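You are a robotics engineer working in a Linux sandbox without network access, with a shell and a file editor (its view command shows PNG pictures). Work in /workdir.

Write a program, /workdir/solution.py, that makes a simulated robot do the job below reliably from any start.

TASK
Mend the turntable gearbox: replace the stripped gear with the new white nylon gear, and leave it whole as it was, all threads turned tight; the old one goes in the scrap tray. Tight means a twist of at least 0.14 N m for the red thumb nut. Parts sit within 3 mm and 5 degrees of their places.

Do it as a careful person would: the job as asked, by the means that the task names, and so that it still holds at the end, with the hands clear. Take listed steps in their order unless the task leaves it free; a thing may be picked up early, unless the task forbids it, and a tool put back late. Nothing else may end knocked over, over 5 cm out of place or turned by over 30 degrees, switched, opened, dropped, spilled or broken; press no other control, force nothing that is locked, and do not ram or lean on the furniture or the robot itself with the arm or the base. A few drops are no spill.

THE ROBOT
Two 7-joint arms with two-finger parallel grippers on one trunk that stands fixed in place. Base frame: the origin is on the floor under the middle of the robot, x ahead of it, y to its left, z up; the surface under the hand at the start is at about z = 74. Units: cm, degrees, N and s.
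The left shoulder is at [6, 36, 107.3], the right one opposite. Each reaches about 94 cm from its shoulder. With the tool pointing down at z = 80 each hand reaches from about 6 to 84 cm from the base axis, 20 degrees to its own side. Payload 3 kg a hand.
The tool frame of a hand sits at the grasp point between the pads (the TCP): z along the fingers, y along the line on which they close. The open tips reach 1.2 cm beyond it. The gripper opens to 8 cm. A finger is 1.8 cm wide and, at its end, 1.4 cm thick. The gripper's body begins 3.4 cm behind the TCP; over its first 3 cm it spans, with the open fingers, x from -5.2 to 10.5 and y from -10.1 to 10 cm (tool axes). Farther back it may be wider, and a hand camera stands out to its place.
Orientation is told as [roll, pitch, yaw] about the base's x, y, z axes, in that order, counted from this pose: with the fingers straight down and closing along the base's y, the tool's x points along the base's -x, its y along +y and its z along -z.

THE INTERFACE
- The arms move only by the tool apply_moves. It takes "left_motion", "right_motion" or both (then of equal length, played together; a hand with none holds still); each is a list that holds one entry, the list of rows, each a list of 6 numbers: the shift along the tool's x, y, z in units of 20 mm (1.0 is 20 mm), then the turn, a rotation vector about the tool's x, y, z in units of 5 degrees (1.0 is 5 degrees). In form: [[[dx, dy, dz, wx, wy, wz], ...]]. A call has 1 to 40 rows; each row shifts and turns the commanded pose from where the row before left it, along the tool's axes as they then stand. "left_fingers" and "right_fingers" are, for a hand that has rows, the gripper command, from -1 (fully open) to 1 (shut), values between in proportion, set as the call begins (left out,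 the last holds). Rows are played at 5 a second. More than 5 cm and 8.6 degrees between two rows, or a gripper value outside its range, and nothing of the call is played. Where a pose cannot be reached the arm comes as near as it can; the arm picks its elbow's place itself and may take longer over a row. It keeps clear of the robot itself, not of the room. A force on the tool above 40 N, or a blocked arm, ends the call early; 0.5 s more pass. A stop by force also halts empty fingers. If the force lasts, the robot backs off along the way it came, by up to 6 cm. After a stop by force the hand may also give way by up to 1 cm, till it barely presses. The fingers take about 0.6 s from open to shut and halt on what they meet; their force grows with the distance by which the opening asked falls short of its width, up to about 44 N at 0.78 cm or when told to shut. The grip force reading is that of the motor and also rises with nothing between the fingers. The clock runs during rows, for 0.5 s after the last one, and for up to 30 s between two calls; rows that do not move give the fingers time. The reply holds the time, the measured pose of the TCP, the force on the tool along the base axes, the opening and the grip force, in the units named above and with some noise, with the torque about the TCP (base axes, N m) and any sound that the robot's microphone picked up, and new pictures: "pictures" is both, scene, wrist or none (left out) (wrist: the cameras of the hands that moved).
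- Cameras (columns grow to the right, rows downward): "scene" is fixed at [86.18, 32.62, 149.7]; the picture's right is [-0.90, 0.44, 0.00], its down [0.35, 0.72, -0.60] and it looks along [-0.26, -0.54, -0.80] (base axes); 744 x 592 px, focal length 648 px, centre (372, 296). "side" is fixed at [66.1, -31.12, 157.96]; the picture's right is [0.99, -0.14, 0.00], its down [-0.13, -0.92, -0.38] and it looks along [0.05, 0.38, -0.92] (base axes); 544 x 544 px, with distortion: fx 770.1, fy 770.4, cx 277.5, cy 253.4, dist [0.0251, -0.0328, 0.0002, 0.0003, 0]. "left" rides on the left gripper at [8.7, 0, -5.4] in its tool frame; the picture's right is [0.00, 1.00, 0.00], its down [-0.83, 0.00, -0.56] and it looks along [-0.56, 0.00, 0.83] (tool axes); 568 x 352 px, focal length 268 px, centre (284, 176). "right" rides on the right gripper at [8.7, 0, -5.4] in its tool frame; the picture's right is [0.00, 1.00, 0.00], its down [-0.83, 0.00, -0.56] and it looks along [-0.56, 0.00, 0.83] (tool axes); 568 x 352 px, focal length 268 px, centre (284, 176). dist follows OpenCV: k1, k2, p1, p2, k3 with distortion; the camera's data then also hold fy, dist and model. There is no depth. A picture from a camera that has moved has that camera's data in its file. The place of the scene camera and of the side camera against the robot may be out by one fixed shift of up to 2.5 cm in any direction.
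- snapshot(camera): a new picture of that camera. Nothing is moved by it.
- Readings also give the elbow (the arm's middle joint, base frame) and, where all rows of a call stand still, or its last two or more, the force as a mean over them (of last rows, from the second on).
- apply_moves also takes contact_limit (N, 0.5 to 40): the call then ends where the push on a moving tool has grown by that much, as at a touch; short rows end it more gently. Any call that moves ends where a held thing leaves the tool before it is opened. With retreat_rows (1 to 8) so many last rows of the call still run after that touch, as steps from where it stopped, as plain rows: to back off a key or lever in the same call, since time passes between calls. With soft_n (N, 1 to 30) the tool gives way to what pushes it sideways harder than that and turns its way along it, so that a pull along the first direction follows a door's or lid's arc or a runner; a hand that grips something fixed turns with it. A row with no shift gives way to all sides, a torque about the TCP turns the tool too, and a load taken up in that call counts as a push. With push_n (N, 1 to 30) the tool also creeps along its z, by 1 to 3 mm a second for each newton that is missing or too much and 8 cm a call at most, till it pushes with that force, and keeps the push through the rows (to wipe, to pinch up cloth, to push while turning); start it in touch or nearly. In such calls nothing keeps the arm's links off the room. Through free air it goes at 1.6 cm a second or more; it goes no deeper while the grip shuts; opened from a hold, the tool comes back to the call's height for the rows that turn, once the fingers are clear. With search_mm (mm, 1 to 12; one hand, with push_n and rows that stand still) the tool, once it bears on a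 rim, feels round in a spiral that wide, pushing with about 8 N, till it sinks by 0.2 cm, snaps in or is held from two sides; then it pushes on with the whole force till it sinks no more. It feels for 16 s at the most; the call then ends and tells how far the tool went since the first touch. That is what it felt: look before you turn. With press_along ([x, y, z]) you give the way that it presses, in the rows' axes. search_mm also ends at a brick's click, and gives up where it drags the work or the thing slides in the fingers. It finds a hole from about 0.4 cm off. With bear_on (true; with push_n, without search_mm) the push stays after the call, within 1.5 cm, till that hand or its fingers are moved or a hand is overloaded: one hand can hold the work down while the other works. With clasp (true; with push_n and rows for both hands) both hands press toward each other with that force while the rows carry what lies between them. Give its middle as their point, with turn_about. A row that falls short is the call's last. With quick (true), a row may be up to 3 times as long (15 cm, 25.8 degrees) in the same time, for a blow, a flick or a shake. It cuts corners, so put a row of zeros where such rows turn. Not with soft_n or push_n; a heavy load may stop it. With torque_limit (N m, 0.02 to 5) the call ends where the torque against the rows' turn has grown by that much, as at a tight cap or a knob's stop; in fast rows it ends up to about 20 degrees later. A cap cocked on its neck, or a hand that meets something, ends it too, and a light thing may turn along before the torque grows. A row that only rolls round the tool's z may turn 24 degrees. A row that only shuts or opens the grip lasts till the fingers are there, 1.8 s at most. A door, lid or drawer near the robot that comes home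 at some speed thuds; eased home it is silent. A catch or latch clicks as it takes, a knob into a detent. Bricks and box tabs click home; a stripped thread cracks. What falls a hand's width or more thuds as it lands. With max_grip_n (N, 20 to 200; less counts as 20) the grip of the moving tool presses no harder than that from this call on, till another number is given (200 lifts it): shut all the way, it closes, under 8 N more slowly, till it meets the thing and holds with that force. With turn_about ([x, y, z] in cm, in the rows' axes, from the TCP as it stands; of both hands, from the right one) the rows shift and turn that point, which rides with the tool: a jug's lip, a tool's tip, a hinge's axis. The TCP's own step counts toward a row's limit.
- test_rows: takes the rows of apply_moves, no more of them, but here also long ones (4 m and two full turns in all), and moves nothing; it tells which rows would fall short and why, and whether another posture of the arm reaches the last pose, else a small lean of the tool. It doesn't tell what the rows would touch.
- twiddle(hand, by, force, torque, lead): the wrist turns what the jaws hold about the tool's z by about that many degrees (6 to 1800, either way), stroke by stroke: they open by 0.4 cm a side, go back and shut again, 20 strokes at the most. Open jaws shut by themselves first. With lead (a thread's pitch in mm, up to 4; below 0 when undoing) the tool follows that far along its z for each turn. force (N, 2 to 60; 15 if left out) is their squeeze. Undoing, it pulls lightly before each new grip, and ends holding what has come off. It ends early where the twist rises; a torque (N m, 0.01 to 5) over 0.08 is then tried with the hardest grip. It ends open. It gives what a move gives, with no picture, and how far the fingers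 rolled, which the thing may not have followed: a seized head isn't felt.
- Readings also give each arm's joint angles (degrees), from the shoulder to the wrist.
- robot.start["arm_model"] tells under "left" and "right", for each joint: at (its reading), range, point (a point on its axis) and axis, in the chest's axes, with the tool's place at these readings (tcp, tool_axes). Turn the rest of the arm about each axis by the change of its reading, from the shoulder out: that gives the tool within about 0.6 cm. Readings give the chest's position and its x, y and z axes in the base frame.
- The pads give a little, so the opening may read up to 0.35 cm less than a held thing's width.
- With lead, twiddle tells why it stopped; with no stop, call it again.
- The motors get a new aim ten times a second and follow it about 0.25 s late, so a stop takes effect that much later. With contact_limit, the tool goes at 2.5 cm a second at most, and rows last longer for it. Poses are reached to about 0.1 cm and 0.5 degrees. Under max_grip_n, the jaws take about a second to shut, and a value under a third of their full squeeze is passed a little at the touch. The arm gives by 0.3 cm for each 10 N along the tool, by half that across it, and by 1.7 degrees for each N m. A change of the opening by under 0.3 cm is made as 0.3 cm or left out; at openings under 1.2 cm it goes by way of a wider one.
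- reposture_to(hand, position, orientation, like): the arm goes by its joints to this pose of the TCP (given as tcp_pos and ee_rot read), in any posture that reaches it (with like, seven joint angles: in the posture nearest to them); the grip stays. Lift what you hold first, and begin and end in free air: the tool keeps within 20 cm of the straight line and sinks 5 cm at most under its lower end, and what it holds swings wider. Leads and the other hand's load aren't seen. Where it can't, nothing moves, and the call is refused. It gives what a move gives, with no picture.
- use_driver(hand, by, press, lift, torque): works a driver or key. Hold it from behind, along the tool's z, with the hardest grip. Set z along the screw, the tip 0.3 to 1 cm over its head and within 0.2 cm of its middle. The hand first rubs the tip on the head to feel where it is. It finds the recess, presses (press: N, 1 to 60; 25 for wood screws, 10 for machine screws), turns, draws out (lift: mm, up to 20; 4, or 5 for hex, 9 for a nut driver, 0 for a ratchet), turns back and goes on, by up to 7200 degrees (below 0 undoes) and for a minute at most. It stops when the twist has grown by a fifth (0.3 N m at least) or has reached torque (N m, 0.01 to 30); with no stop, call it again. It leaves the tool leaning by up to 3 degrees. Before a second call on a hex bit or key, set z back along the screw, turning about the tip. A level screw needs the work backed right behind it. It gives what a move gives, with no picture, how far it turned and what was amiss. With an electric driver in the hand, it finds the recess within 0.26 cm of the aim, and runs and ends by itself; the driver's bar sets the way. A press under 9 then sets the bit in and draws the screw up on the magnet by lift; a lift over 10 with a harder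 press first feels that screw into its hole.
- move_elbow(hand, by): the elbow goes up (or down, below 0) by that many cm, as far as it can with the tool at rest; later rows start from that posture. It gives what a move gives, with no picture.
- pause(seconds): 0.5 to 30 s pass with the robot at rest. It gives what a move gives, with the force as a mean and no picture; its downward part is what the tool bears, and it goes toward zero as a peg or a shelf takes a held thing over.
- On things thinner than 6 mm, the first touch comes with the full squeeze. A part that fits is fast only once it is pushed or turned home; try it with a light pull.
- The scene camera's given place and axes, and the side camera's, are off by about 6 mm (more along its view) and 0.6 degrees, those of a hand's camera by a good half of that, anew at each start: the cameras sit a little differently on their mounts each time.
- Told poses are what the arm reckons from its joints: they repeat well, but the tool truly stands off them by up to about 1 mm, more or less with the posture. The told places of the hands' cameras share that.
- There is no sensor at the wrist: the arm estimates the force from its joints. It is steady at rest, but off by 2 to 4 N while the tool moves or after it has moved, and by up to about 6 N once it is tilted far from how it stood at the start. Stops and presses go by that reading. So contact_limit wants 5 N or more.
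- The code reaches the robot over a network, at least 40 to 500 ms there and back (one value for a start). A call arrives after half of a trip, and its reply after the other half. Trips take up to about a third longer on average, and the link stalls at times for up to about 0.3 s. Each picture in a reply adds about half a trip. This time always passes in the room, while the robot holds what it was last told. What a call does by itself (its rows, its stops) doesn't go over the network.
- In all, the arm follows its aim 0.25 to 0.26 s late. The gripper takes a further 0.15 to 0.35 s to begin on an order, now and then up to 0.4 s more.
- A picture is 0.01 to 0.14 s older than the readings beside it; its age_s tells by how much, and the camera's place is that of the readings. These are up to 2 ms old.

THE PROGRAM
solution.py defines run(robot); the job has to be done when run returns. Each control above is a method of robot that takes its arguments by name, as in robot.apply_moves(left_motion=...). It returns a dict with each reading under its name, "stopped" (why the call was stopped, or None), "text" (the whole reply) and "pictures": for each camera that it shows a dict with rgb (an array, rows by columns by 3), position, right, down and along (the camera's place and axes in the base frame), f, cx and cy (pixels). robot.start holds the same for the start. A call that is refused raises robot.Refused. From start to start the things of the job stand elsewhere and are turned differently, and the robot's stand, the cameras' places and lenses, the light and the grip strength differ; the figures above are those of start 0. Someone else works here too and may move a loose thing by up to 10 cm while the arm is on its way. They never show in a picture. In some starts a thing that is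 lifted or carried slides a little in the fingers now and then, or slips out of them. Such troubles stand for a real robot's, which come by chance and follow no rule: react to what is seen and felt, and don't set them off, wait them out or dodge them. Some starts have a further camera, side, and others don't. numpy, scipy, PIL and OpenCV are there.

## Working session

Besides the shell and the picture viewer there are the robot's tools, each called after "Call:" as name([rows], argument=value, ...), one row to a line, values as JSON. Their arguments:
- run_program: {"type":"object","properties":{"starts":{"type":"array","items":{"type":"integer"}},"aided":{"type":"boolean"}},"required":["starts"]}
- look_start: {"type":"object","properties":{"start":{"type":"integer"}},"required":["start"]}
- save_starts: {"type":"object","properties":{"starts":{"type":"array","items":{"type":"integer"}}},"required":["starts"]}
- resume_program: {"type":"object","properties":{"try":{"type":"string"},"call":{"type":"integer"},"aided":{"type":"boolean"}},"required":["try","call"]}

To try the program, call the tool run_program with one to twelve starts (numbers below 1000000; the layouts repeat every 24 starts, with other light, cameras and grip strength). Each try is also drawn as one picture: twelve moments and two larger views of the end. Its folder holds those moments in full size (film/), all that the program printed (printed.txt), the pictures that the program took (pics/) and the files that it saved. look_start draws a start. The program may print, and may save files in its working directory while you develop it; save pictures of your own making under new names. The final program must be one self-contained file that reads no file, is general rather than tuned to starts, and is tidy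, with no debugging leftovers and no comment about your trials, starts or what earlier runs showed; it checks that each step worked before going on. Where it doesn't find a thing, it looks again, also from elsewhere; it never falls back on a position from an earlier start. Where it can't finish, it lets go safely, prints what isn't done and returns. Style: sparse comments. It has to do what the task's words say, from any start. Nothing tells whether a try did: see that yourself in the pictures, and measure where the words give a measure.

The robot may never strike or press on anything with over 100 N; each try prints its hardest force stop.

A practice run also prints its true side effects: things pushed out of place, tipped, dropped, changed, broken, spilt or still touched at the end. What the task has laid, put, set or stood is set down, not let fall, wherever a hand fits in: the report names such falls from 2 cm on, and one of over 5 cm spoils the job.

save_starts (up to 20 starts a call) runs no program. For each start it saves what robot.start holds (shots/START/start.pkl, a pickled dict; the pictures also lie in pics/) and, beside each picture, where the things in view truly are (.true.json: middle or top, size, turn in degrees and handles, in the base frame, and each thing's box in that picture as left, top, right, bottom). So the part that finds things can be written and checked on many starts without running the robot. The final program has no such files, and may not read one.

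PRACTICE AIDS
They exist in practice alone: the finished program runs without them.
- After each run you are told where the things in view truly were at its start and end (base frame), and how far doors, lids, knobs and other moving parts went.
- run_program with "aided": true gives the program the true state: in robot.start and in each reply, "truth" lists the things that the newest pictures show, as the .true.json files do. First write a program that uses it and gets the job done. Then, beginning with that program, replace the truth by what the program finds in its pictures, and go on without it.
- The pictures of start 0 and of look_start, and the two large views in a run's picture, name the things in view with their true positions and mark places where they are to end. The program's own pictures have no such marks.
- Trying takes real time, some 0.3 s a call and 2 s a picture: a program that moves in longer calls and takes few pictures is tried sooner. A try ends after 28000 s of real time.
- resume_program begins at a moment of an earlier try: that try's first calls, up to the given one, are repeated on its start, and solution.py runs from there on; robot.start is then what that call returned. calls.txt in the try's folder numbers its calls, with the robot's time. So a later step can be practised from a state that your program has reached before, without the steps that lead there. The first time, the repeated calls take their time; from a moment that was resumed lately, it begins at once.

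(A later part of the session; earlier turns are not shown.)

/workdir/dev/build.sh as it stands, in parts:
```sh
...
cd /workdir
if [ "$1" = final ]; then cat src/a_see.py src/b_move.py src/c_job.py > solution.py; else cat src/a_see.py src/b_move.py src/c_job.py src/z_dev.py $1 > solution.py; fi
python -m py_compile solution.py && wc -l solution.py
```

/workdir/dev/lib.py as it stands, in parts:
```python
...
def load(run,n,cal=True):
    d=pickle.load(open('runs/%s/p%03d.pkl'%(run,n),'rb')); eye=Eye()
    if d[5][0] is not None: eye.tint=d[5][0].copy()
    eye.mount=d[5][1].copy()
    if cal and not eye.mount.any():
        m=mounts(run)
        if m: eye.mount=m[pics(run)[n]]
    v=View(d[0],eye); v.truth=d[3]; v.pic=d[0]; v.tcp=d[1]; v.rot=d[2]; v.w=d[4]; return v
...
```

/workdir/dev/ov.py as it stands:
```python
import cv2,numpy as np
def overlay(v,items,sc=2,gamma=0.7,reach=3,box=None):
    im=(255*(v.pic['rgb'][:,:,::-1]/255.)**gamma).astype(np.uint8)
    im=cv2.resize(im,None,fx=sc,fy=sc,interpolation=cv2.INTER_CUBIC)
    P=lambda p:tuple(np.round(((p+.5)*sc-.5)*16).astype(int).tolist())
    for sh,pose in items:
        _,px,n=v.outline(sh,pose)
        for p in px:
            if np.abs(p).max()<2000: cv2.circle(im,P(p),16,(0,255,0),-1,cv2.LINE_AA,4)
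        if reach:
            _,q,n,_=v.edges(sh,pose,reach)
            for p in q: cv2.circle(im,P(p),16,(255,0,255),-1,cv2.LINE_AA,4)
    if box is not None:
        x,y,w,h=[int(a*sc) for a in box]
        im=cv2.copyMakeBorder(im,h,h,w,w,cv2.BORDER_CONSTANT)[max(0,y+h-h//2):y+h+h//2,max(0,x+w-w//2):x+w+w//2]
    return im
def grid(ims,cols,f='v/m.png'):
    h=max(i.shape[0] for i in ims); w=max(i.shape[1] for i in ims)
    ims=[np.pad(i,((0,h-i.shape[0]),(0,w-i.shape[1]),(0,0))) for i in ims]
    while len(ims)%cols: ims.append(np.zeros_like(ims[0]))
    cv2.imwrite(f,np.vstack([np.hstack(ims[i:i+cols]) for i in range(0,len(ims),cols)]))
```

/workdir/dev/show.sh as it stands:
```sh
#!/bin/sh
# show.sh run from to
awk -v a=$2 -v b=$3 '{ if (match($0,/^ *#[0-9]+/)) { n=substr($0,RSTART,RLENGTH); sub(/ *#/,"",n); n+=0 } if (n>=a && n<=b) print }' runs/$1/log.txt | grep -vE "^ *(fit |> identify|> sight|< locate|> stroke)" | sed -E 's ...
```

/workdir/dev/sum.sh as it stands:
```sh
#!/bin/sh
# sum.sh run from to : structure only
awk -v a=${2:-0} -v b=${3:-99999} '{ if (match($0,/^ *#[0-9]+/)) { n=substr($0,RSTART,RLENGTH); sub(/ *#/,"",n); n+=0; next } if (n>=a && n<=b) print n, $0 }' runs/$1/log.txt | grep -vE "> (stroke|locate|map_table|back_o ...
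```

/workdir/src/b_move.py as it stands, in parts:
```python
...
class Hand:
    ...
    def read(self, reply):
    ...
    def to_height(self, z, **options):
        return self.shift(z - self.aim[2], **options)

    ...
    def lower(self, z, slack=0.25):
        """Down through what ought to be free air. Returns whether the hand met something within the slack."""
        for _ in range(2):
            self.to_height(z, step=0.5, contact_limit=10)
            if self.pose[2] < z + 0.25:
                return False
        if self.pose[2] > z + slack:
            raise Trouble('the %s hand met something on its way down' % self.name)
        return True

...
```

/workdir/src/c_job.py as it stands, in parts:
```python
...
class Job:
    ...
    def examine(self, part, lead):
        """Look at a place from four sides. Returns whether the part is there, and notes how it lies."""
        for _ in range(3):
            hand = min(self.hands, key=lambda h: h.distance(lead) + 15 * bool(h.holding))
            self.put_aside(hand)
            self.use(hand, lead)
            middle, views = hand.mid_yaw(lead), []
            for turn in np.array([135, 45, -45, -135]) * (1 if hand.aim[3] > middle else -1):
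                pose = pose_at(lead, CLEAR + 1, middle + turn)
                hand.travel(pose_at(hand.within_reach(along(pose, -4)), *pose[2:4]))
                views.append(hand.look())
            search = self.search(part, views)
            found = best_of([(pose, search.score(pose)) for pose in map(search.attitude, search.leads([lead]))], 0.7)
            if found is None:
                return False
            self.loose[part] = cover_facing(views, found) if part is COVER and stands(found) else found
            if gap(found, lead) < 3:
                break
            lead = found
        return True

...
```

```bash
cd /workdir; python - <<'E'
s=open('src/b_move.py').read()
s=s.replace("""        for _ in range(2):
            self.to_height(z, step=0.5, contact_limit=10)
            if self.pose[2] < z + 0.25:
""","""        for _ in range(3):
            self.to_height(z, step=0.5, contact_limit=10)
            self.aim[2] = self.pose[2]
            if self.pose[2] < z + 0.25:
""")
open('src/b_move.py','w').write(s)
E
dev/sum.sh 031_start32 480 1000 | grep -v " fit " | cut -c1-130
```

```text
482 > find second nut
482 > examine second nut [63.53 14.53 74. 90. 0. 0. ]
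496 score [63.63 14.53 74. 90. 0. 0. ] 0.93
496 < examine True pose [63.63 14.53 74. 90. 0. 0. ] centre [63.63 14.53 74.72]
496 approach left 18 0.09 [63.63 14.53 75.5 15. 0. 0. ]
496 approach right 18 0.07 [63.63 14.53 75.5 15. 0. 0. ]
496 approach right 1 0.07 [63.63 14.53 75.5 15. 0. 0. ]
496 > bring new gear right
496 > find new gear
496 > examine new gear [ 76.15 16.4 74. 129.52 0. 0. ]
508 score [ 76.15 16.4 74. 129.52 0. 0. ] 0.84
508 score [ 63.49 4.38 76.81 319.23 107.86 0. ] 0.73
508 score [ 75.78 -7.39 76.12 70.93 -11.9 -53.57] 0.46
508 < examine True pose [ 76.15 16.4 74. 129.52 0. 0. ] centre [76.15 16.4 75. ]
508 approach left 18 0.41 [ 76.15 16.4 76.43 -67.5 20. 0. ]
508 approach right 18 11.81 [ 76.15 16.4 76.48 202.5 36. 0. ]
508 approach right 1 inf None
508 > pick left new gear
508 approach left 18 0.41 [ 76.15 16.4 76.43 -67.5 20. 0. ]
519 > set_down left arr arr
528 > find new gear
528 > examine new gear [ 58.14 17.91 74. -75. 0. 0. ]
541 score [ 58.19 17.83 74. -51.19 0. 0. ] 0.85
541 score [ 44.18 11.41 75.82 205.29 130. 0. ] 0.08
541 score [ 69.16 27.87 79.23 441.4 109.17 0. ] 0.67
541 < examine True pose [ 58.19 17.83 74. -51.19 0. 0. ] centre [58.19 17.83 75. ]
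541 approach left 18 0.01 [ 58.19 17.83 76.2 -15. 0. 0. ]
541 approach right 18 0.00 [58.19 17.83 76.2 45. 0. 0. ]
541 approach right 1 0.00 [58.19 17.83 76.2 45. 0. 0. ]
541 > take_cover_off
541 > lift_off left cover 0.00 2.00
547 < locate [view,view] case [68.49 -1.15 -7.38]
558 > scrap_old_gear
561 > lift_off right stripped gear 2.20 3.20
567 < locate [view,view] case [68.44 -1.03 -6.89]
576 > set_down right arr arr 74.40
585 > find stripped gear
585 > examine stripped gear [ 69.37 -13.8 74.4 0. 0. 0. ]
598 score [ 69.22 -13.76 75.17 34.23 167.35 4.46] 0.83
598 < examine True pose [ 69.22 -13.76 75.17 34.23 167.35 4.46] centre [ 69.44 -13.7 74.2 ]
598 < in_tray True 
598 > fit_new_gear
598 > fetch right new gear
598 > bring new gear right
598 > find new gear
598 > examine new gear [ 58.19 17.83 74. -51.19 0. 0. ]
598 > set_down left arr arr
620 score [ 21.75 7.96 76.33 118.66 8.1 -11.9 ] 0.77
620 score [ 86.43 13.37 75.68 176.03 90. 0. ] 0.65
620 score [ 68.94 28.65 78.82 85.84 141.9 13.39] 0.75
632 score [32.8 13.45 90.5 34.09 0. 0. ] 0.97
632 score [ 15.51 18.8 89.58 308.57 23.72 0.74] 0.71
632 score [ 50.72 -0.89 75.68 189.96 90. 0. ] 0.25
644 score [69.24 5.32 74. 91.03 0. 0. ] 0.72
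644 < examine True pose [69.24 5.32 74. 91.03 0. 0. ] centre [69.24 5.32 75. ]
644 approach left 18 3.38 [ 69.24 5.32 76.4 -75. -16. 0. ]
644 approach right 18 3.35 [ 69.24 5.32 76.36 105. 12. 0. ]
644 approach right 1 6.08 [69.24 5.32 76.2 75. 0. 0. ]
644 > pick right new gear
644 approach right 18 3.35 [ 69.24 5.32 76.36 105. 12. 0. ]
649 TROUBLE pick the new gear has been moved
650 > fit_new_gear
650 > fetch right new gear
650 > bring new gear right
650 > find new gear
650 > examine new gear [69.24 5.32 74. 91.03 0. 0. ]
663 score [ 64.5 4.5 76.25 203.47 81.07 12.65] 0.69
663 score [ 71.77 22.17 82.24 328.32 156.79 -23.81] 0.74
663 score [ 71.83 -1.81 77.45 363.73 55.71 -10.42] 0.51
675 score [ 63.73 3.69 75.52 204.53 11.07 0. ] 0.78
675 score [ 69.15 29.43 79.2 354.72 155.3 5.21] 0.62
675 score [ 69.92 33.36 79.2 94.05 194.88 51.34] 0.52
687 score [ 63.4 4.43 76.64 350.96 122.74 -0.74] 0.64
687 score [ 72.15 -1.95 78.22 21.87 165.12 -41.67] 0.63
687 score [ 64.47 4.18 75.68 195.99 90. 0. ] 0.57
687 < examine False 
687 > survey False
712 < map_table case [68.47 -1.04 -8.06] tray [ 69.02 -13.8 58.89] leads {'new gear': [([ 70.49, -27.61, 79. ]), ([69.03, 29.01, 7
712 > examine new gear [ 70.49 -27.61 79. 179.43 0. 0. ]
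724 score [ 70.62 -27.72 79.41 36.34 179.26 23.81] 0.69
724 < examine False 
724 > examine new gear [69.03 29.01 79. 57.56 0. 0. ]
737 score [ 69.37 29.06 79.25 71.7 162.14 2.98] 0.69
737 score [ 71.06 35.37 74.28 294. 107.68 23.81] 0.50
737 < examine False 
737 > examine new gear [ 62.93 56.19 74.8 102.23 0. 0. ]
749 score [ 55.37 26.51 77.57 56.19 260.36 0. ] 0.29
749 score [ 70.04 60.24 77.39 226.52 115.3 23.81] 0.62
749 score [ 61.67 54.56 77.26 363.04 124.05 0. ] 0.44
749 < examine False 
749 > survey True
792 < map_table case [68.57 -1.18 -7.96] tray [ 69.03 -13.77 58.92] leads {'new gear': [([ 70.75, -27.87, 78.6 ]), ([69.45, 29.33,
792 > examine new gear [ 70.75 -27.87 78.6 8.57 0. 0. ]
804 score [ 70.56 -27.7 79.47 305.6 153.81 0. ] 0.69
804 < examine False 
804 > examine new gear [69.45 29.33 78.3 69.17 0. 0. ]
817 score [ 69.16 29.14 79.34 24.52 159.91 2.98] 0.71
817 score [ 70.86 35.21 74.16 271.52 101.9 -1.49] 0.50
817 < examine True pose [ 69.16 29.14 79.34 24.52 159.91 2.98] centre [69.49 29.24 78.4 ]
817 approach left 18 10.54 [ 69.28 29.18 78.78 -104.08 4. 0. ]
817 approach right 18 inf None
817 > pick left new gear
817 approach left 18 10.54 [ 69.28 29.18 78.78 -104.08 4. 0. ]
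827 TROUBLE pick the left hand missed the new gear
828 > fit_new_gear
828 > fetch right new gear
828 > bring new gear right
828 > find new gear
828 > examine new gear [ 69.16 29.14 79.34 24.52 159.91 2.98]
840 score [ 68.79 28.65 78.53 99.07 178.51 28.27] 0.67
840 score [ 69.64 32.31 78.77 166.38 248.45 1.49] 0.47
840 score [ 70.31 34.6 79.57 344.66 135.95 -1.49] 0.52
840 < examine False 
840 > survey False
865 < map_table case [68.48 -1.03 -7.72] tray [ 69.17 -13.59 59. ] leads {'new gear': [([63.57, 4.66, 76.5 ]), ([ 70.74, -27.73, 7
865 > examine new gear [ 63.57 4.66 76.5 122.89 0. 0. ]
878 score [ 68.47 30.36 76.32 84.94 -11.9 0. ] 0.82
878 score [ 72.23 -1.87 78.26 159.46 157.68 34.23] 0.69
878 score [ 63.42 4.6 76.64 311.58 128.51 -29.76] 0.66
890 score [ 68.72 28.71 78.29 371.64 156.79 0. ] 0.67
890 score [ 70.13 34.27 78.98 62.09 162.14 59.52] 0.52
890 score [ 70.15 34.46 79.04 101.69 229.11 47.62] 0.51
890 < examine False 
890 > examine new gear [ 70.74 -27.73 78.8 149.41 0. 0. ]
903 score [ 70.57 -27.72 79.44 296.43 153.81 -5.95] 0.68
903 < examine False 
903 > examine new gear [68.92 28.67 77.5 46.36 0. 0. ]
916 score [ 68.81 28.71 78.42 9.16 157.68 -2.98] 0.67
916 score [ 70.15 34.23 78.55 327.93 94.46 -1.49] 0.51
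916 score [ 70.22 34.55 79.53 165.81 230.6 -1.49] 0.53
916 < examine False 
916 > survey True
959 < map_table case [69.35 -0.61 -7.27] tray [ 69.08 -13.72 58.99] leads {'new gear': [([ 70.84, -27.82, 78.6 ]), ([68.89, 28.91,
959 > examine new gear [ 70.84 -27.82 78.6 32.49 0. 0. ]
971 score [ 70.62 -27.71 79.38 325.05 158.27 4.46] 0.69
971 < examine False 
971 > examine new gear [68.89 28.91 77.3 87.31 0. 0. ]
984 score [ 69.33 28.42 78.3 143.86 150.83 13.39] 0.70
984 score [ 70.32 34.6 79.62 346.3 135.95 0. ] 0.52
984 < examine False 
984 TROUBLE find the new gear is not to be found
984 > fit_new_gear
984 > fetch right new gear
984 > bring new gear right
984 > find new gear
984 > examine new gear [ 68.47 30.36 76.32 84.94 -11.9 0. ]
996 score [ 69.22 28.46 78.31 114.49 156.19 5.95] 0.69
996 score [ 70.14 33.74 77.8 307.02 84.05 -5.95] 0.52
996 score [ 70.14 34.57 79.34 340.51 130. 0. ] 0.54
996 < examine False 
996 > survey False
```

```bash
cd /workdir; dev/show.sh 031_start20 338 353 230; dev/sum.sh 031_start20 351 620 | grep -v " fit " | cut -c1-130
```

```text
#338 PIC 59 left 
#339 698 l [70.22, -6.76, 86.05] [0.1, -0.1, -1.7] F 1.2 0.9 -0.1 w 2.79 0.0 
#341 PIC 60 left 
#342 701 l [70.19, -6.81, 85.55] [0.0, -0.1, -1.5] F 0.8 0.5 1.1 w 6.39 0.1 fingers=-0.60 
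#343 704 l [70.22, -6.82, 79.92] [0.0, -0.1, -1.5] F 2.4 1.3 -0.5 w 6.39 0.1 contact_limit=10.00 
#344 706 l [70.23, -6.77, 79.58] [0.0, -0.1, -1.4] F 1.1 1.1 2.3 w 6.39 0.0 
#345 707 l [70.23, -6.78, 79.5] [0.0, -0.1, -1.5] F 0.7 -1.1 2.1 w 6.39 0.0 
#346 708 l [70.25, -6.78, 79.54] [0.0, -0.1, -1.4] F -0.6 -0.2 2.2 w 6.39 0.0 
#347 710 l [70.26, -6.82, 79.55] [0.0, -0.1, -1.4] F -0.5 -0.9 2.4 w 4.35 43.5 max_grip_n=40.00 fingers=1.00 
#348 713 l [70.28, -6.79, 81.61] [0.0, -0.1, -1.4] F -0.8 -1.2 -0.6 w 4.35 43.8 
#349 714 l [70.31, -6.78, 85.57] [0.0, -0.2, -1.5] F 1.3 -1.0 -0.5 w 3.34 0.1 STOP 3 the held thing left the tool; the commanded pose is now the measured one
TROUBLE take_cover_off the left hand was stopped: STOP 3 the held thing left the tool; the commanded pose is now the measured one
> back_off
> take_cover_off
#350 719 l [63.95, 34.02, 85.58] [-0.3, 0.1, -89.8] F 0.1 -0.7 2.4 w 0.0 30.3 
#351 721 l [63.96, 34.0, 85.59] [-0.3, 0.2, -89.7] F 0.0 -0.6 2.3 w 6.43 0.0 fingers=-0.60 
TROUBLE take_cover_off the cover slipped out of the left hand
> back_off
> take_cover_off
> bring cover left
> find cover
> examine cover [63.96 34. 74. 0. 0. 0. ]
#352 725 l [67.92, 33.87, 86.55] [-0.1, -0.3, 178.1] F -0.1 -0.7 -0.1 w 6.43 0.0 
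351 TROUBLE take_cover_off the cover slipped out of the left hand
351 > take_cover_off
351 > bring cover left
351 > find cover
351 > examine cover [63.96 34. 74. 0. 0. 0. ]
363 score [ 35.36 16.12 74.53 2.61 1.32 -54.55] 0.77
363 score [ 68.11 50.05 76.26 273.04 -4.26 12.5 ] 0.61
363 score [ 55.64 13.36 79.59 4.51 -4.71 -45.45] 0.80
375 score [ 76.44 -11.24 77.5 -3.35 0. 0. ] 0.75
375 score [ 37.45 -12.84 74. 198.98 0. 0. ] 0.73
375 score [ 16.25 10.08 74.03 323.77 20. 13.64] 0.58
388 score [ 57.36 7.1 78.3 178.84 0. 0. ] 0.88
388 score [ 70.25 -6.67 79.45 178.66 -0.59 0. ] 0.83
388 score [ 58.12 -11.89 80.2 279.57 12.94 -47.73] 0.47
388 < examine True pose [ 57.36 7.1 78.3 178.84 0. 0. ] centre [57.36 7.1 78.6 ]
388 approach left 18 0.06 [57.36 7.1 79.68 -1.16 0. 0. ]
388 approach right 18 0.08 [57.36 7.1 79.68 -1.16 0. 0. ]
388 > pick left cover
388 approach left 18 0.06 [57.36 7.1 79.68 -1.16 0. 0. ]
399 TROUBLE pick the left hand missed the cover
400 > take_cover_off
400 > bring cover left
400 > find cover
400 > examine cover [ 57.36 7.1 78.3 178.84 0. 0. ]
412 score [ 69.52 -6.03 79.4 183.25 -5.29 -4.55] 0.70
412 score [ 45.88 31.15 77.94 282.39 17.65 55.68] 0.75
412 score [ 44.02 -21.81 76.14 98.61 37.06 47.73] 0.43
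424 score [27.11 2.33 74. 21.47 0. 0. ] 0.73
424 score [72.38 46.18 75.71 38.88 -1.76 17.61] 0.63
424 score [ 75.5 59.72 75.06 307.95 15.29 81.82] 0.40
436 score [25.19 39.9 74.03 89.51 -5. 27.27] 0.57
436 score [23.95 34.07 76.66 86.11 0.29 36.36] 0.59
436 score [ 23.61 -29.39 73.77 82.11 2.35 63.64] 0.65
436 < examine False 
436 > survey False
462 < map_table case [70.48 -6.72 -1.77] tray [ 83.08 -20.55 80.37] leads {'new gear': [([65.67, 9.09, 74.4 ]), ([ 75.7 , -37.86, 
462 > examine cover [ 70.26 -6.66 79.4 178.44 0. 0. ]
474 score [ 70.31 -6.66 79.43 178.14 -0.29 0. ] 0.88
474 score [ 49.54 14.63 75.05 185.84 -8.24 1.14] 0.68
474 score [ 57. 18.19 75.73 232.54 6.03 -54.55] 0.46
474 < examine True pose [ 70.31 -6.66 79.43 178.14 -0.29 0. ] centre [70.31 -6.66 79.73]
474 approach left 18 0.06 [70.31 -6.66 80.76 -1.86 0. 0. ]
474 approach right 18 0.05 [70.31 -6.66 80.76 -1.86 0. 0. ]
474 > pick right cover
474 approach right 18 0.05 [70.31 -6.66 80.76 -1.86 0. 0. ]
484 > set_down right arr arr
488 TROUBLE set_down the right hand met something on its way down
489 > take_cover_off
489 > scrap_old_gear
492 > survey
505 < map_table case [70.5 -6.91 -1.78] tray [ 82.85 -20.84 80.32] leads {'new gear': [([65.64, 9.12, 74.4 ]), ([64.98, -1.58, 76.
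509 > survey
522 < map_table case [70.49 -6.92 -1.79] tray [ 82.87 -20.87 80.35] leads {'new gear': [([65.7 , 8.98, 74.2 ]), ([64.88, -1.63, 76
526 > survey
528 TROUBLE survey the cover slipped out of the right hand
528 > scrap_old_gear
531 > lift_off right stripped gear 2.20 3.20
537 < locate [view,view] case [70.3 -6.71 -1.36]
542 > set_down right arr arr 74.40
551 > find stripped gear
551 > examine stripped gear [ 83.01 -21.02 74.4 -60. 0. 0. ]
564 score [ 82.97 -21.05 75.09 32.74 165.71 2.98] 0.88
564 < examine True pose [ 82.97 -21.05 75.09 32.74 165.71 2.98] centre [ 83.21 -20.97 74.13]
564 < in_tray True 
564 > fit_new_gear
564 > fetch right new gear
564 > bring new gear right
564 > find new gear
564 > examine new gear [ 65.84 8.97 74. -108.72 0. 0. ]
577 score [ 65.81 8.99 74. -81.93 0. 0. ] 0.84
577 score [ 74.35 18.61 79.3 457.9 143.57 -0.74] 0.68
577 score [ 65.55 -1.72 76.88 209.77 144.88 17.86] 0.67
577 < examine True pose [ 65.81 8.99 74. -81.93 0. 0. ] centre [65.81 8.99 75. ]
577 approach left 18 0.08 [65.81 8.99 76.2 15. 0. 0. ]
577 approach right 18 0.01 [65.81 8.99 76.2 30. 0. 0. ]
577 approach right 1 0.01 [65.81 8.99 76.2 30. 0. 0. ]
584 < locate [view,view] case [70.3 -6.72 -1.39]
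584 > pick right new gear
584 approach right 1 0.01 [65.81 8.99 76.2 30. 0. 0. ]
588 > measure view new gear
588 score [ 65.7 9.08 74. -81.93 0. 0. ] 0.69
588 < measure [65.68 9.02 74. 3.04 0. 0. ] 
592 TROUBLE pick the new gear has been moved
593 > fit_new_gear
593 > fetch right new gear
593 > bring new gear right
593 > find new gear
593 > examine new gear [ 65.81 8.99 74. -81.93 0. 0. ]
606 score [63.26 17.04 74. 32.79 0. 0. ] 0.79
606 score [ 64.84 -1.73 76.58 358.43 106.19 0. ] 0.62
606 score [ 74.38 18.55 79.21 464.76 141.9 4.46] 0.68
618 score [63.26 17.04 74. 8.98 0. 0. ] 0.83
618 score [ 65.34 -2.21 75.27 237.11 20. -5.95] 0.77
618 score [ 74.54 18.84 79.42 50.32 156.19 -18.6 ] 0.68
618 < examine True pose [63.26 17.04 74. 8.98 0. 0. ] centre [63.26 17.04 75. ]
618 approach left 18 0.05 [63.26 17.04 76.2 7.5 0. 0. ]
618 approach right 18 0.04 [63.26 17.04 76.2 22.5 0. 0. ]
618 approach right 1 0.04 [63.26 17.04 76.2 22.5 0. 0. ]
```

```bash
cd /workdir; grep -n "PIC" runs/031_start20/log.txt | awk '{print $2,$4,$5}' | sed -n 61,130p | tr '\n' ';'; cat > dev/t32.py <<'E'
exec(open('dev/lib.py').read())
run=sys.argv[1]; col=sys.argv[2]; ims=[]
for n in map(int,sys.argv[3:]):
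    v=load(run,n)
    im=(255*(v.pic['rgb'][:,:,::-1]/255.)**0.7).astype(np.uint8)
    m=np.zeros_like(im); m[v.masks['wood']]=(0,60,90); m[v.masks[col]]=255
    ims+=[im,m]
grid(ims,2)
E
python dev/t32.py 031_start20 veiled 69 70 71 72
```

```text
#354 61 left;#357 62 left;#360 63 left;#363 64 left;#366 65 left;#369 66 left;#372 67 left;#375 68 left;#379 69 right;#382 70 right;#385 71 right;#388 72 right;#393 73 left;#403 74 left;#406 75 left;#409 76 left;#412 77 left;#415 78 left;#418 79 left;#421 80 left;#424 81 left;#427 82 left;#430 83 left;#433 84 left;#436 85 left;#440 86 left;#443 87 left;#446 88 left;#449 89 left;#453 90 right;#456 91 right;#459 92 right;#462 93 right;#465 94 right;#468 95 right;#471 96 right;#474 97 right;#478 98 right;#492 99 right;#496 100 left;#499 101 left;#502 102 left;#505 103 left;#509 104 right;#513 105 left;#516 106 left;#519 107 left;#522 108 left;#526 109 right;#531 110 right;#534 111 right;#537 112 right;#547 113 right;#555 114 right;#558 115 right;#561 116 right;#564 117 right;#568 118 left;#571 119 left;#574 120 left;#577 121 left;#581 122 right;#584 123 right;#588 124 right;#592 125 right;#597 126 left;#600 127 left;#603 128 left;#606 129 left;#609 130 left;
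```

View /workdir/v/m.png

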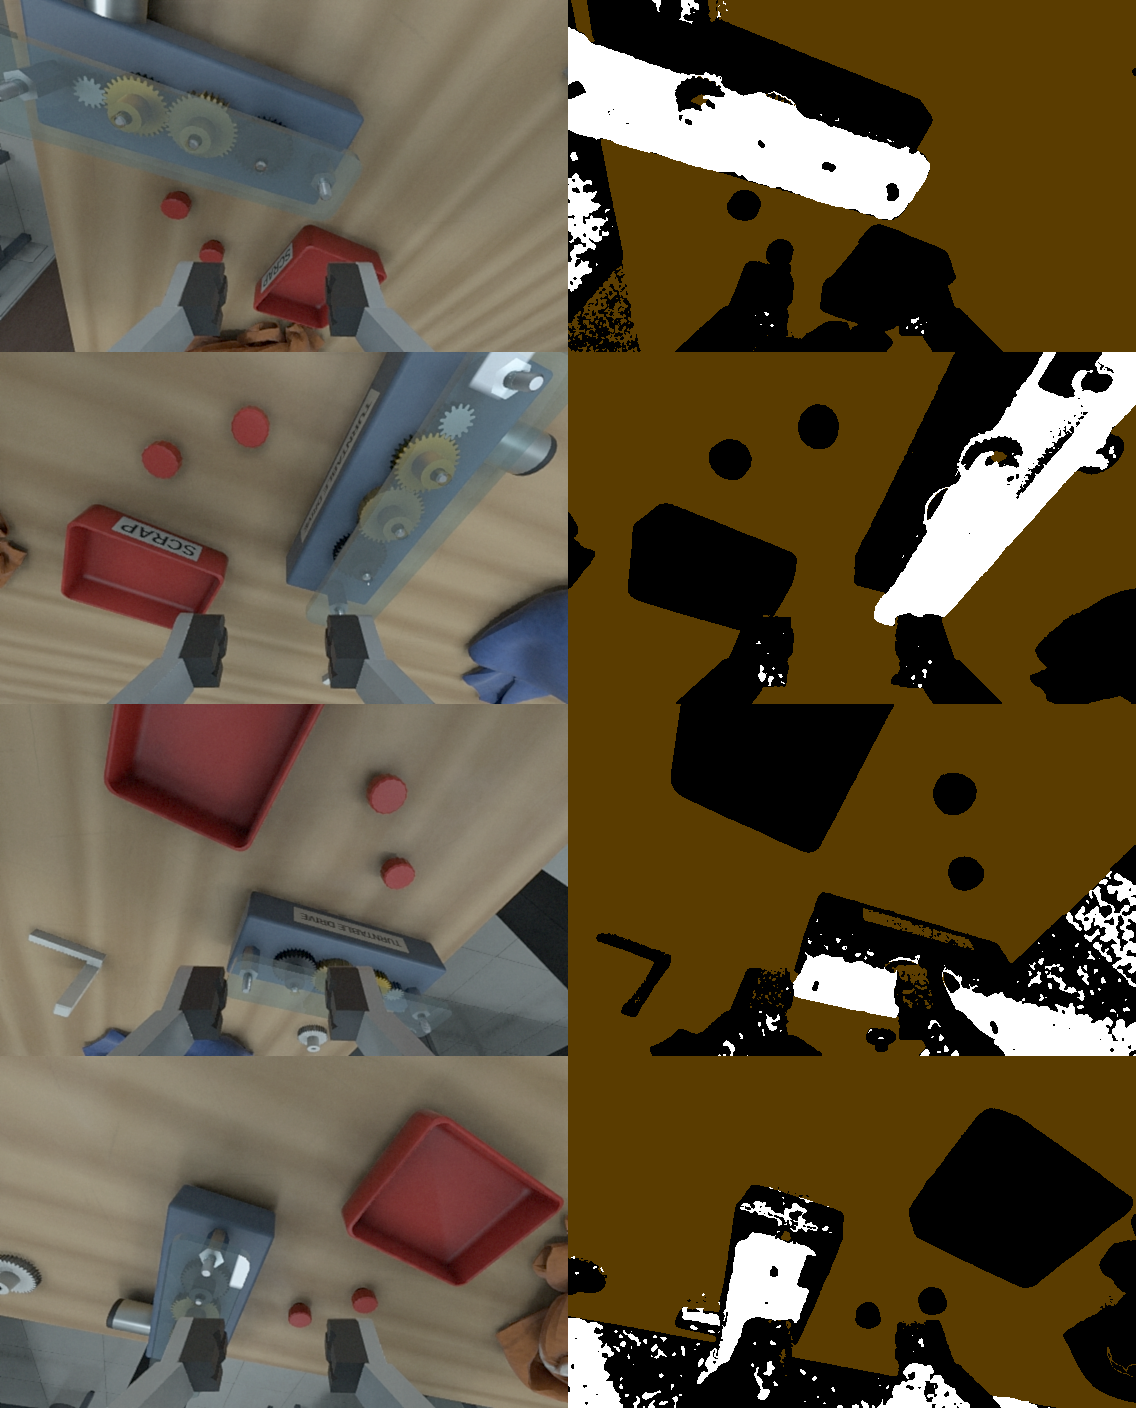

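```bash
cd /workdir; dev/show.sh 031_start20 475 492 200 | grep -v "^approach\|^score"; echo ...; dev/show.sh 031_start20 506 509 200| grep -v "^approach\|^score"; echo ...;  dev/show.sh 031_start20 523 528 200; dev/sum.sh 031_start20 620 800 | grep -v " fit " | cut -c1-130
```

```text
#475 981 r [70.43, -6.71, 85.43] [-0.1, -0.3, -2.1] F 0.2 -0.8 1.1 w 6.37 0.1 fingers=-0.60 
#476 983 r [70.48, -6.82, 82.95] [-0.1, -0.3, -2.1] F -0.7 -0.8 0.5 w 6.37 0.0 contact_limit=10.00 
#478 PIC 98 right 
#479 986 r [70.47, -6.71, 81.08] [-0.1, -0.3, -2.1] F 0.8 -3.3 1.0 w 6.37 0.1 contact_limit=10.00 
#480 987 r [70.49, -6.73, 80.76] [-0.1, -0.3, -2.1] F 0.7 -1.7 -0.2 w 6.37 0.0 
#481 989 r [70.37, -6.69, 80.77] [-0.1, -0.3, -2.1] F 0.9 -2.1 1.1 w 6.37 0.0 
#482 990 r [70.34, -6.64, 80.78] [0.2, 0.1, -2.1] F 1.4 -1.3 1.8 w 6.37 0.1 
#483 992 r [70.34, -6.75, 80.68] [0.1, 0.1, -2.1] F 1.4 -3.0 1.8 w 4.35 43.9 max_grip_n=40.00 fingers=1.00 
#484 994 r [70.36, -6.66, 82.12] [0.1, 0.1, -2.0] F 0.0 -2.4 -0.4 w 4.35 44.5 
> set_down right arr arr
#485 995 r [70.37, -6.65, 85.49] [0.1, 0.1, -2.1] F 0.5 -1.7 -0.7 w 4.35 43.6 
#486 998 r [64.38, 3.82, 85.46] [-0.1, 0.0, -59.7] F 0.7 -1.7 -0.2 w 4.35 44.0 
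#487 1003 r [64.36, 3.79, 77.64] [0.0, -0.2, -60.1] F 0.8 -1.3 0.3 w 4.35 43.9 contact_limit=10.00 STOP 18 contact
#488 1004 r [64.4, 3.94, 77.31] [0.0, -0.6, -60.2] F -1.0 -1.8 7.2 w 4.35 44.3 contact_limit=10.00 
TROUBLE set_down the right hand met something on its way down
> back_off
#489 1007 r [64.38, 3.78, 85.44] [-0.1, -0.2, -60.2] F -0.4 -0.3 0.2 w 4.35 43.5 
> take_cover_off
> scrap_old_gear
> locate_tray right
#490 1011 r [83.15, -20.55, 89.3] [0.3, 0.2, 11.2] F 0.5 -0.5 0.4 w 4.35 44.1 
#492 PIC 99 right HELD gearbox [ 0.04 -0.07 -0.73] tilt 11 cover(83.2, -20.6, 88.6, 11.0, 11)
> survey
...
#506 1037 l [47.94, 34.08, 97.96] [-0.4, 0.0, -19.6] F -0.1 -1.2 0.0 w 6.43 0.0 
#507 1041 r [82.88, -20.84, 89.3] [0.2, 0.2, 11.1] F -0.3 -1.8 -0.5 w 4.35 43.6 
#509 PIC 104 right HELD gearbox [ 0.01 -0.06 -0.72] tilt 11 cover(82.9, -20.9, 88.6, 11.0, 11)
> survey
...
#523 1068 l [47.93, 34.12, 97.88] [-0.5, 0.0, -19.7] F 0.3 -2.6 1.2 w 6.43 0.0 
#524 1071 r [82.93, -20.79, 89.36] [0.0, 0.0, 11.2] F -0.1 -1.1 -0.8 w 4.31 42.3 
#526 PIC 109 right HELD gearbox [ 0.06 -0.08 -1.15] tilt 11 cover(83.0, -20.9, 88.2, 11.0, 11)
> survey
#527 1076 r [68.25, -32.96, 85.66] [0.2, -0.1, 83.8] F 1.4 -1.1 0.2 w 0.0 30.6 STOP 13 the held thing left the tool; the commanded pose is now the measured one
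#528 1078 r [68.24, -32.95, 85.67] [0.2, -0.1, 83.8] F 1.4 -1.1 1.7 w 6.43 0.0 fingers=-0.60 
TROUBLE survey the cover slipped out of the right hand
> back_off
> scrap_old_gear
> locate_tray right
625 < locate [view,view] case [70.29 -6.7 -1.35]
625 > pick right new gear
625 approach right 1 0.04 [63.26 17.04 76.2 22.5 0. 0. ]
629 > measure view new gear
629 score [63.16 17.02 74. 8.98 0. 0. ] 0.67
629 < measure [63.12 17.09 74. 3.39 0. 0. ] 
639 > seat right 10.00 2.40
661 < locate [view,view] case [70.29 -6.71 -1.37]
661 > put_cover_on
661 > fetch left cover
661 > bring cover left
661 > find cover
661 > examine cover [ 68.24 -32.95 74. 0. 0. 0. ]
673 score [ 68.78 -31.41 73.47 85.87 -0. 39.77] 0.67
673 < examine False 
673 > survey False
699 < map_table case [73.66 -3.51 -1.4 ] tray [ 83.14 -20.56 80.46] leads {'cover': [([ 69.33, -31.78, 73.4 ]), ([68.65, 50.68, 76
699 > examine cover [ 69.33 -31.78 73.4 85.17 0. 0. ]
711 score [ 69.02 -31.48 74. 86.72 0. 0. ] 0.77
711 < examine True pose [ 69.02 -31.48 74. 86.72 0. 0. ] centre [ 69.02 -31.48 74.3 ]
711 approach left 18 inf None
711 approach right 18 3.57 [ 69.02 -31.48 75.65 86.72 28. 0. ]
711 approach left 1 inf None
711 > pick right cover
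711 approach right 18 3.57 [ 69.02 -31.48 75.65 86.72 28. 0. ]
724 > set_down right arr arr
728 TROUBLE set_down the right hand met something on its way down
729 > put_cover_on
729 > fetch left cover
729 > bring cover left
729 > set_down right arr arr
735 TROUBLE set_down the cover found nothing to stand on
736 > put_cover_on
736 > fetch left cover
736 > bring cover left
736 > set_down right arr arr
741 TROUBLE set_down the cover found nothing to stand on
742 > put_cover_on
742 > fetch left cover
742 > bring cover left
742 > set_down right arr arr
747 TROUBLE set_down the cover found nothing to stand on
748 > put_cover_on
748 > fetch left cover
748 > bring cover left
748 > set_down right arr arr
753 TROUBLE set_down the cover found nothing to stand on
754 > put_cover_on
754 > fetch left cover
754 > bring cover left
754 > set_down right arr arr
759 TROUBLE set_down the cover found nothing to stand on
760 > finish
760 > set_down right arr arr
771 END sim 1576 real 1151 calls 771 pics 163 troubles 12
```

```bash
cd /workdir; dev/show.sh 031_start20 712 736 200 | grep -v "^approach\|^score"; python dev/t32.py 031_start20 veiled 149 150 153
```

```text
#712 1442 r [69.06, -31.46, 85.44] [0.1, 27.7, 86.6] F 0.9 -0.2 0.0 w 6.37 0.1 fingers=-0.60 
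#713 1446 r [69.07, -31.52, 77.81] [0.2, 27.8, 86.6] F -0.6 -0.3 -0.9 w 6.37 0.1 contact_limit=10.00 
#715 PIC 157 right 
#716 1450 r [69.05, -31.59, 75.96] [0.2, 27.8, 86.6] F 2.1 -0.5 -0.8 w 6.37 0.1 contact_limit=10.00 
#717 1451 r [69.06, -31.54, 75.64] [0.2, 27.7, 86.7] F -0.4 -1.6 -1.4 w 6.37 0.0 
#718 1452 r [69.01, -31.51, 75.66] [-0.2, 28.1, 86.4] F 1.7 -0.2 0.8 w 6.37 0.1 
#719 1453 r [69.03, -31.51, 75.69] [-0.3, 28.1, 86.4] F 1.9 0.4 -0.1 w 6.37 0.1 
#720 1455 r [69.0, -31.48, 75.62] [0.2, 27.7, 87.1] F 1.4 -0.3 0.7 w 6.37 0.1 
#721 1456 r [69.04, -31.46, 75.65] [0.2, 28.3, 86.8] F 0.1 -0.4 -0.6 w 6.37 0.0 
#722 1458 r [69.02, -31.49, 75.66] [-0.1, 27.9, 86.6] F 0.9 0.3 -0.1 w 6.37 0.1 
#723 1460 r [69.02, -31.49, 75.66] [-0.2, 27.9, 86.6] F 0.5 -0.2 0.2 w 4.28 43.8 max_grip_n=40.00 fingers=1.00 
#724 1461 r [69.04, -31.49, 77.2] [-0.1, 27.9, 86.7] F 1.1 -0.8 -1.5 w 4.28 44.6 
> set_down right arr arr
#725 1463 r [69.05, -31.54, 85.5] [-0.1, 27.9, 86.7] F 0.9 -1.5 -1.4 w 4.28 44.2 
#726 1468 r [62.99, 4.53, 85.54] [-0.2, 27.7, 119.9] F 1.4 -1.0 -0.8 w 4.28 44.1 
#727 1472 r [62.97, 4.6, 77.72] [-0.2, 28.1, 119.9] F 0.5 0.1 1.1 w 4.29 44.3 contact_limit=10.00 STOP 17 contact
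#728 1473 r [63.0, 4.61, 77.7] [-0.2, 28.1, 119.9] F -0.7 -1.9 9.3 w 4.29 43.4 contact_limit=10.00 
TROUBLE set_down the right hand met something on its way down
> back_off
#729 1476 r [63.01, 4.47, 85.48] [-0.1, 28.0, 119.9] F 1.7 -1.7 -0.5 w 4.29 43.8 
> put_cover_on
> fetch left cover
> bring cover left
> set_down right arr arr
#730 1478 l [47.96, 39.67, 97.89] [-0.8, -0.1, -19.3] F 0.9 -1.2 1.5 w 6.43 0.0 
#731 1481 r [64.5, 13.51, 85.49] [0.1, 0.0, 104.9] F -0.5 -2.3 -1.6 w 4.29 44.9 
#732 1483 r [64.45, 13.59, 80.99] [0.1, 0.0, 105.0] F -0.9 -0.9 0.4 w 4.29 43.9 contact_limit=10.00 
#734 PIC 158 right HELD gearbox [ 0.55 0.01 -1.4 ] tilt 15 cover(64.3, 14.1, 79.6, 104.0, 15)
#735 1490 r [64.43, 13.57, 78.47] [0.1, 0.0, 105.0] F 0.1 -0.2 -1.5 w 4.29 43.8 contact_limit=6.00 
TROUBLE set_down the cover found nothing to stand on
> back_off
#736 1493 r [64.45, 13.54, 85.4] [0.1, 0.0, 105.0] F -1.5 0.3 -0.8 w 4.29 44.2 
> put_cover_on
> fetch left cover
> bring cover left
> set_down right arr arr
```

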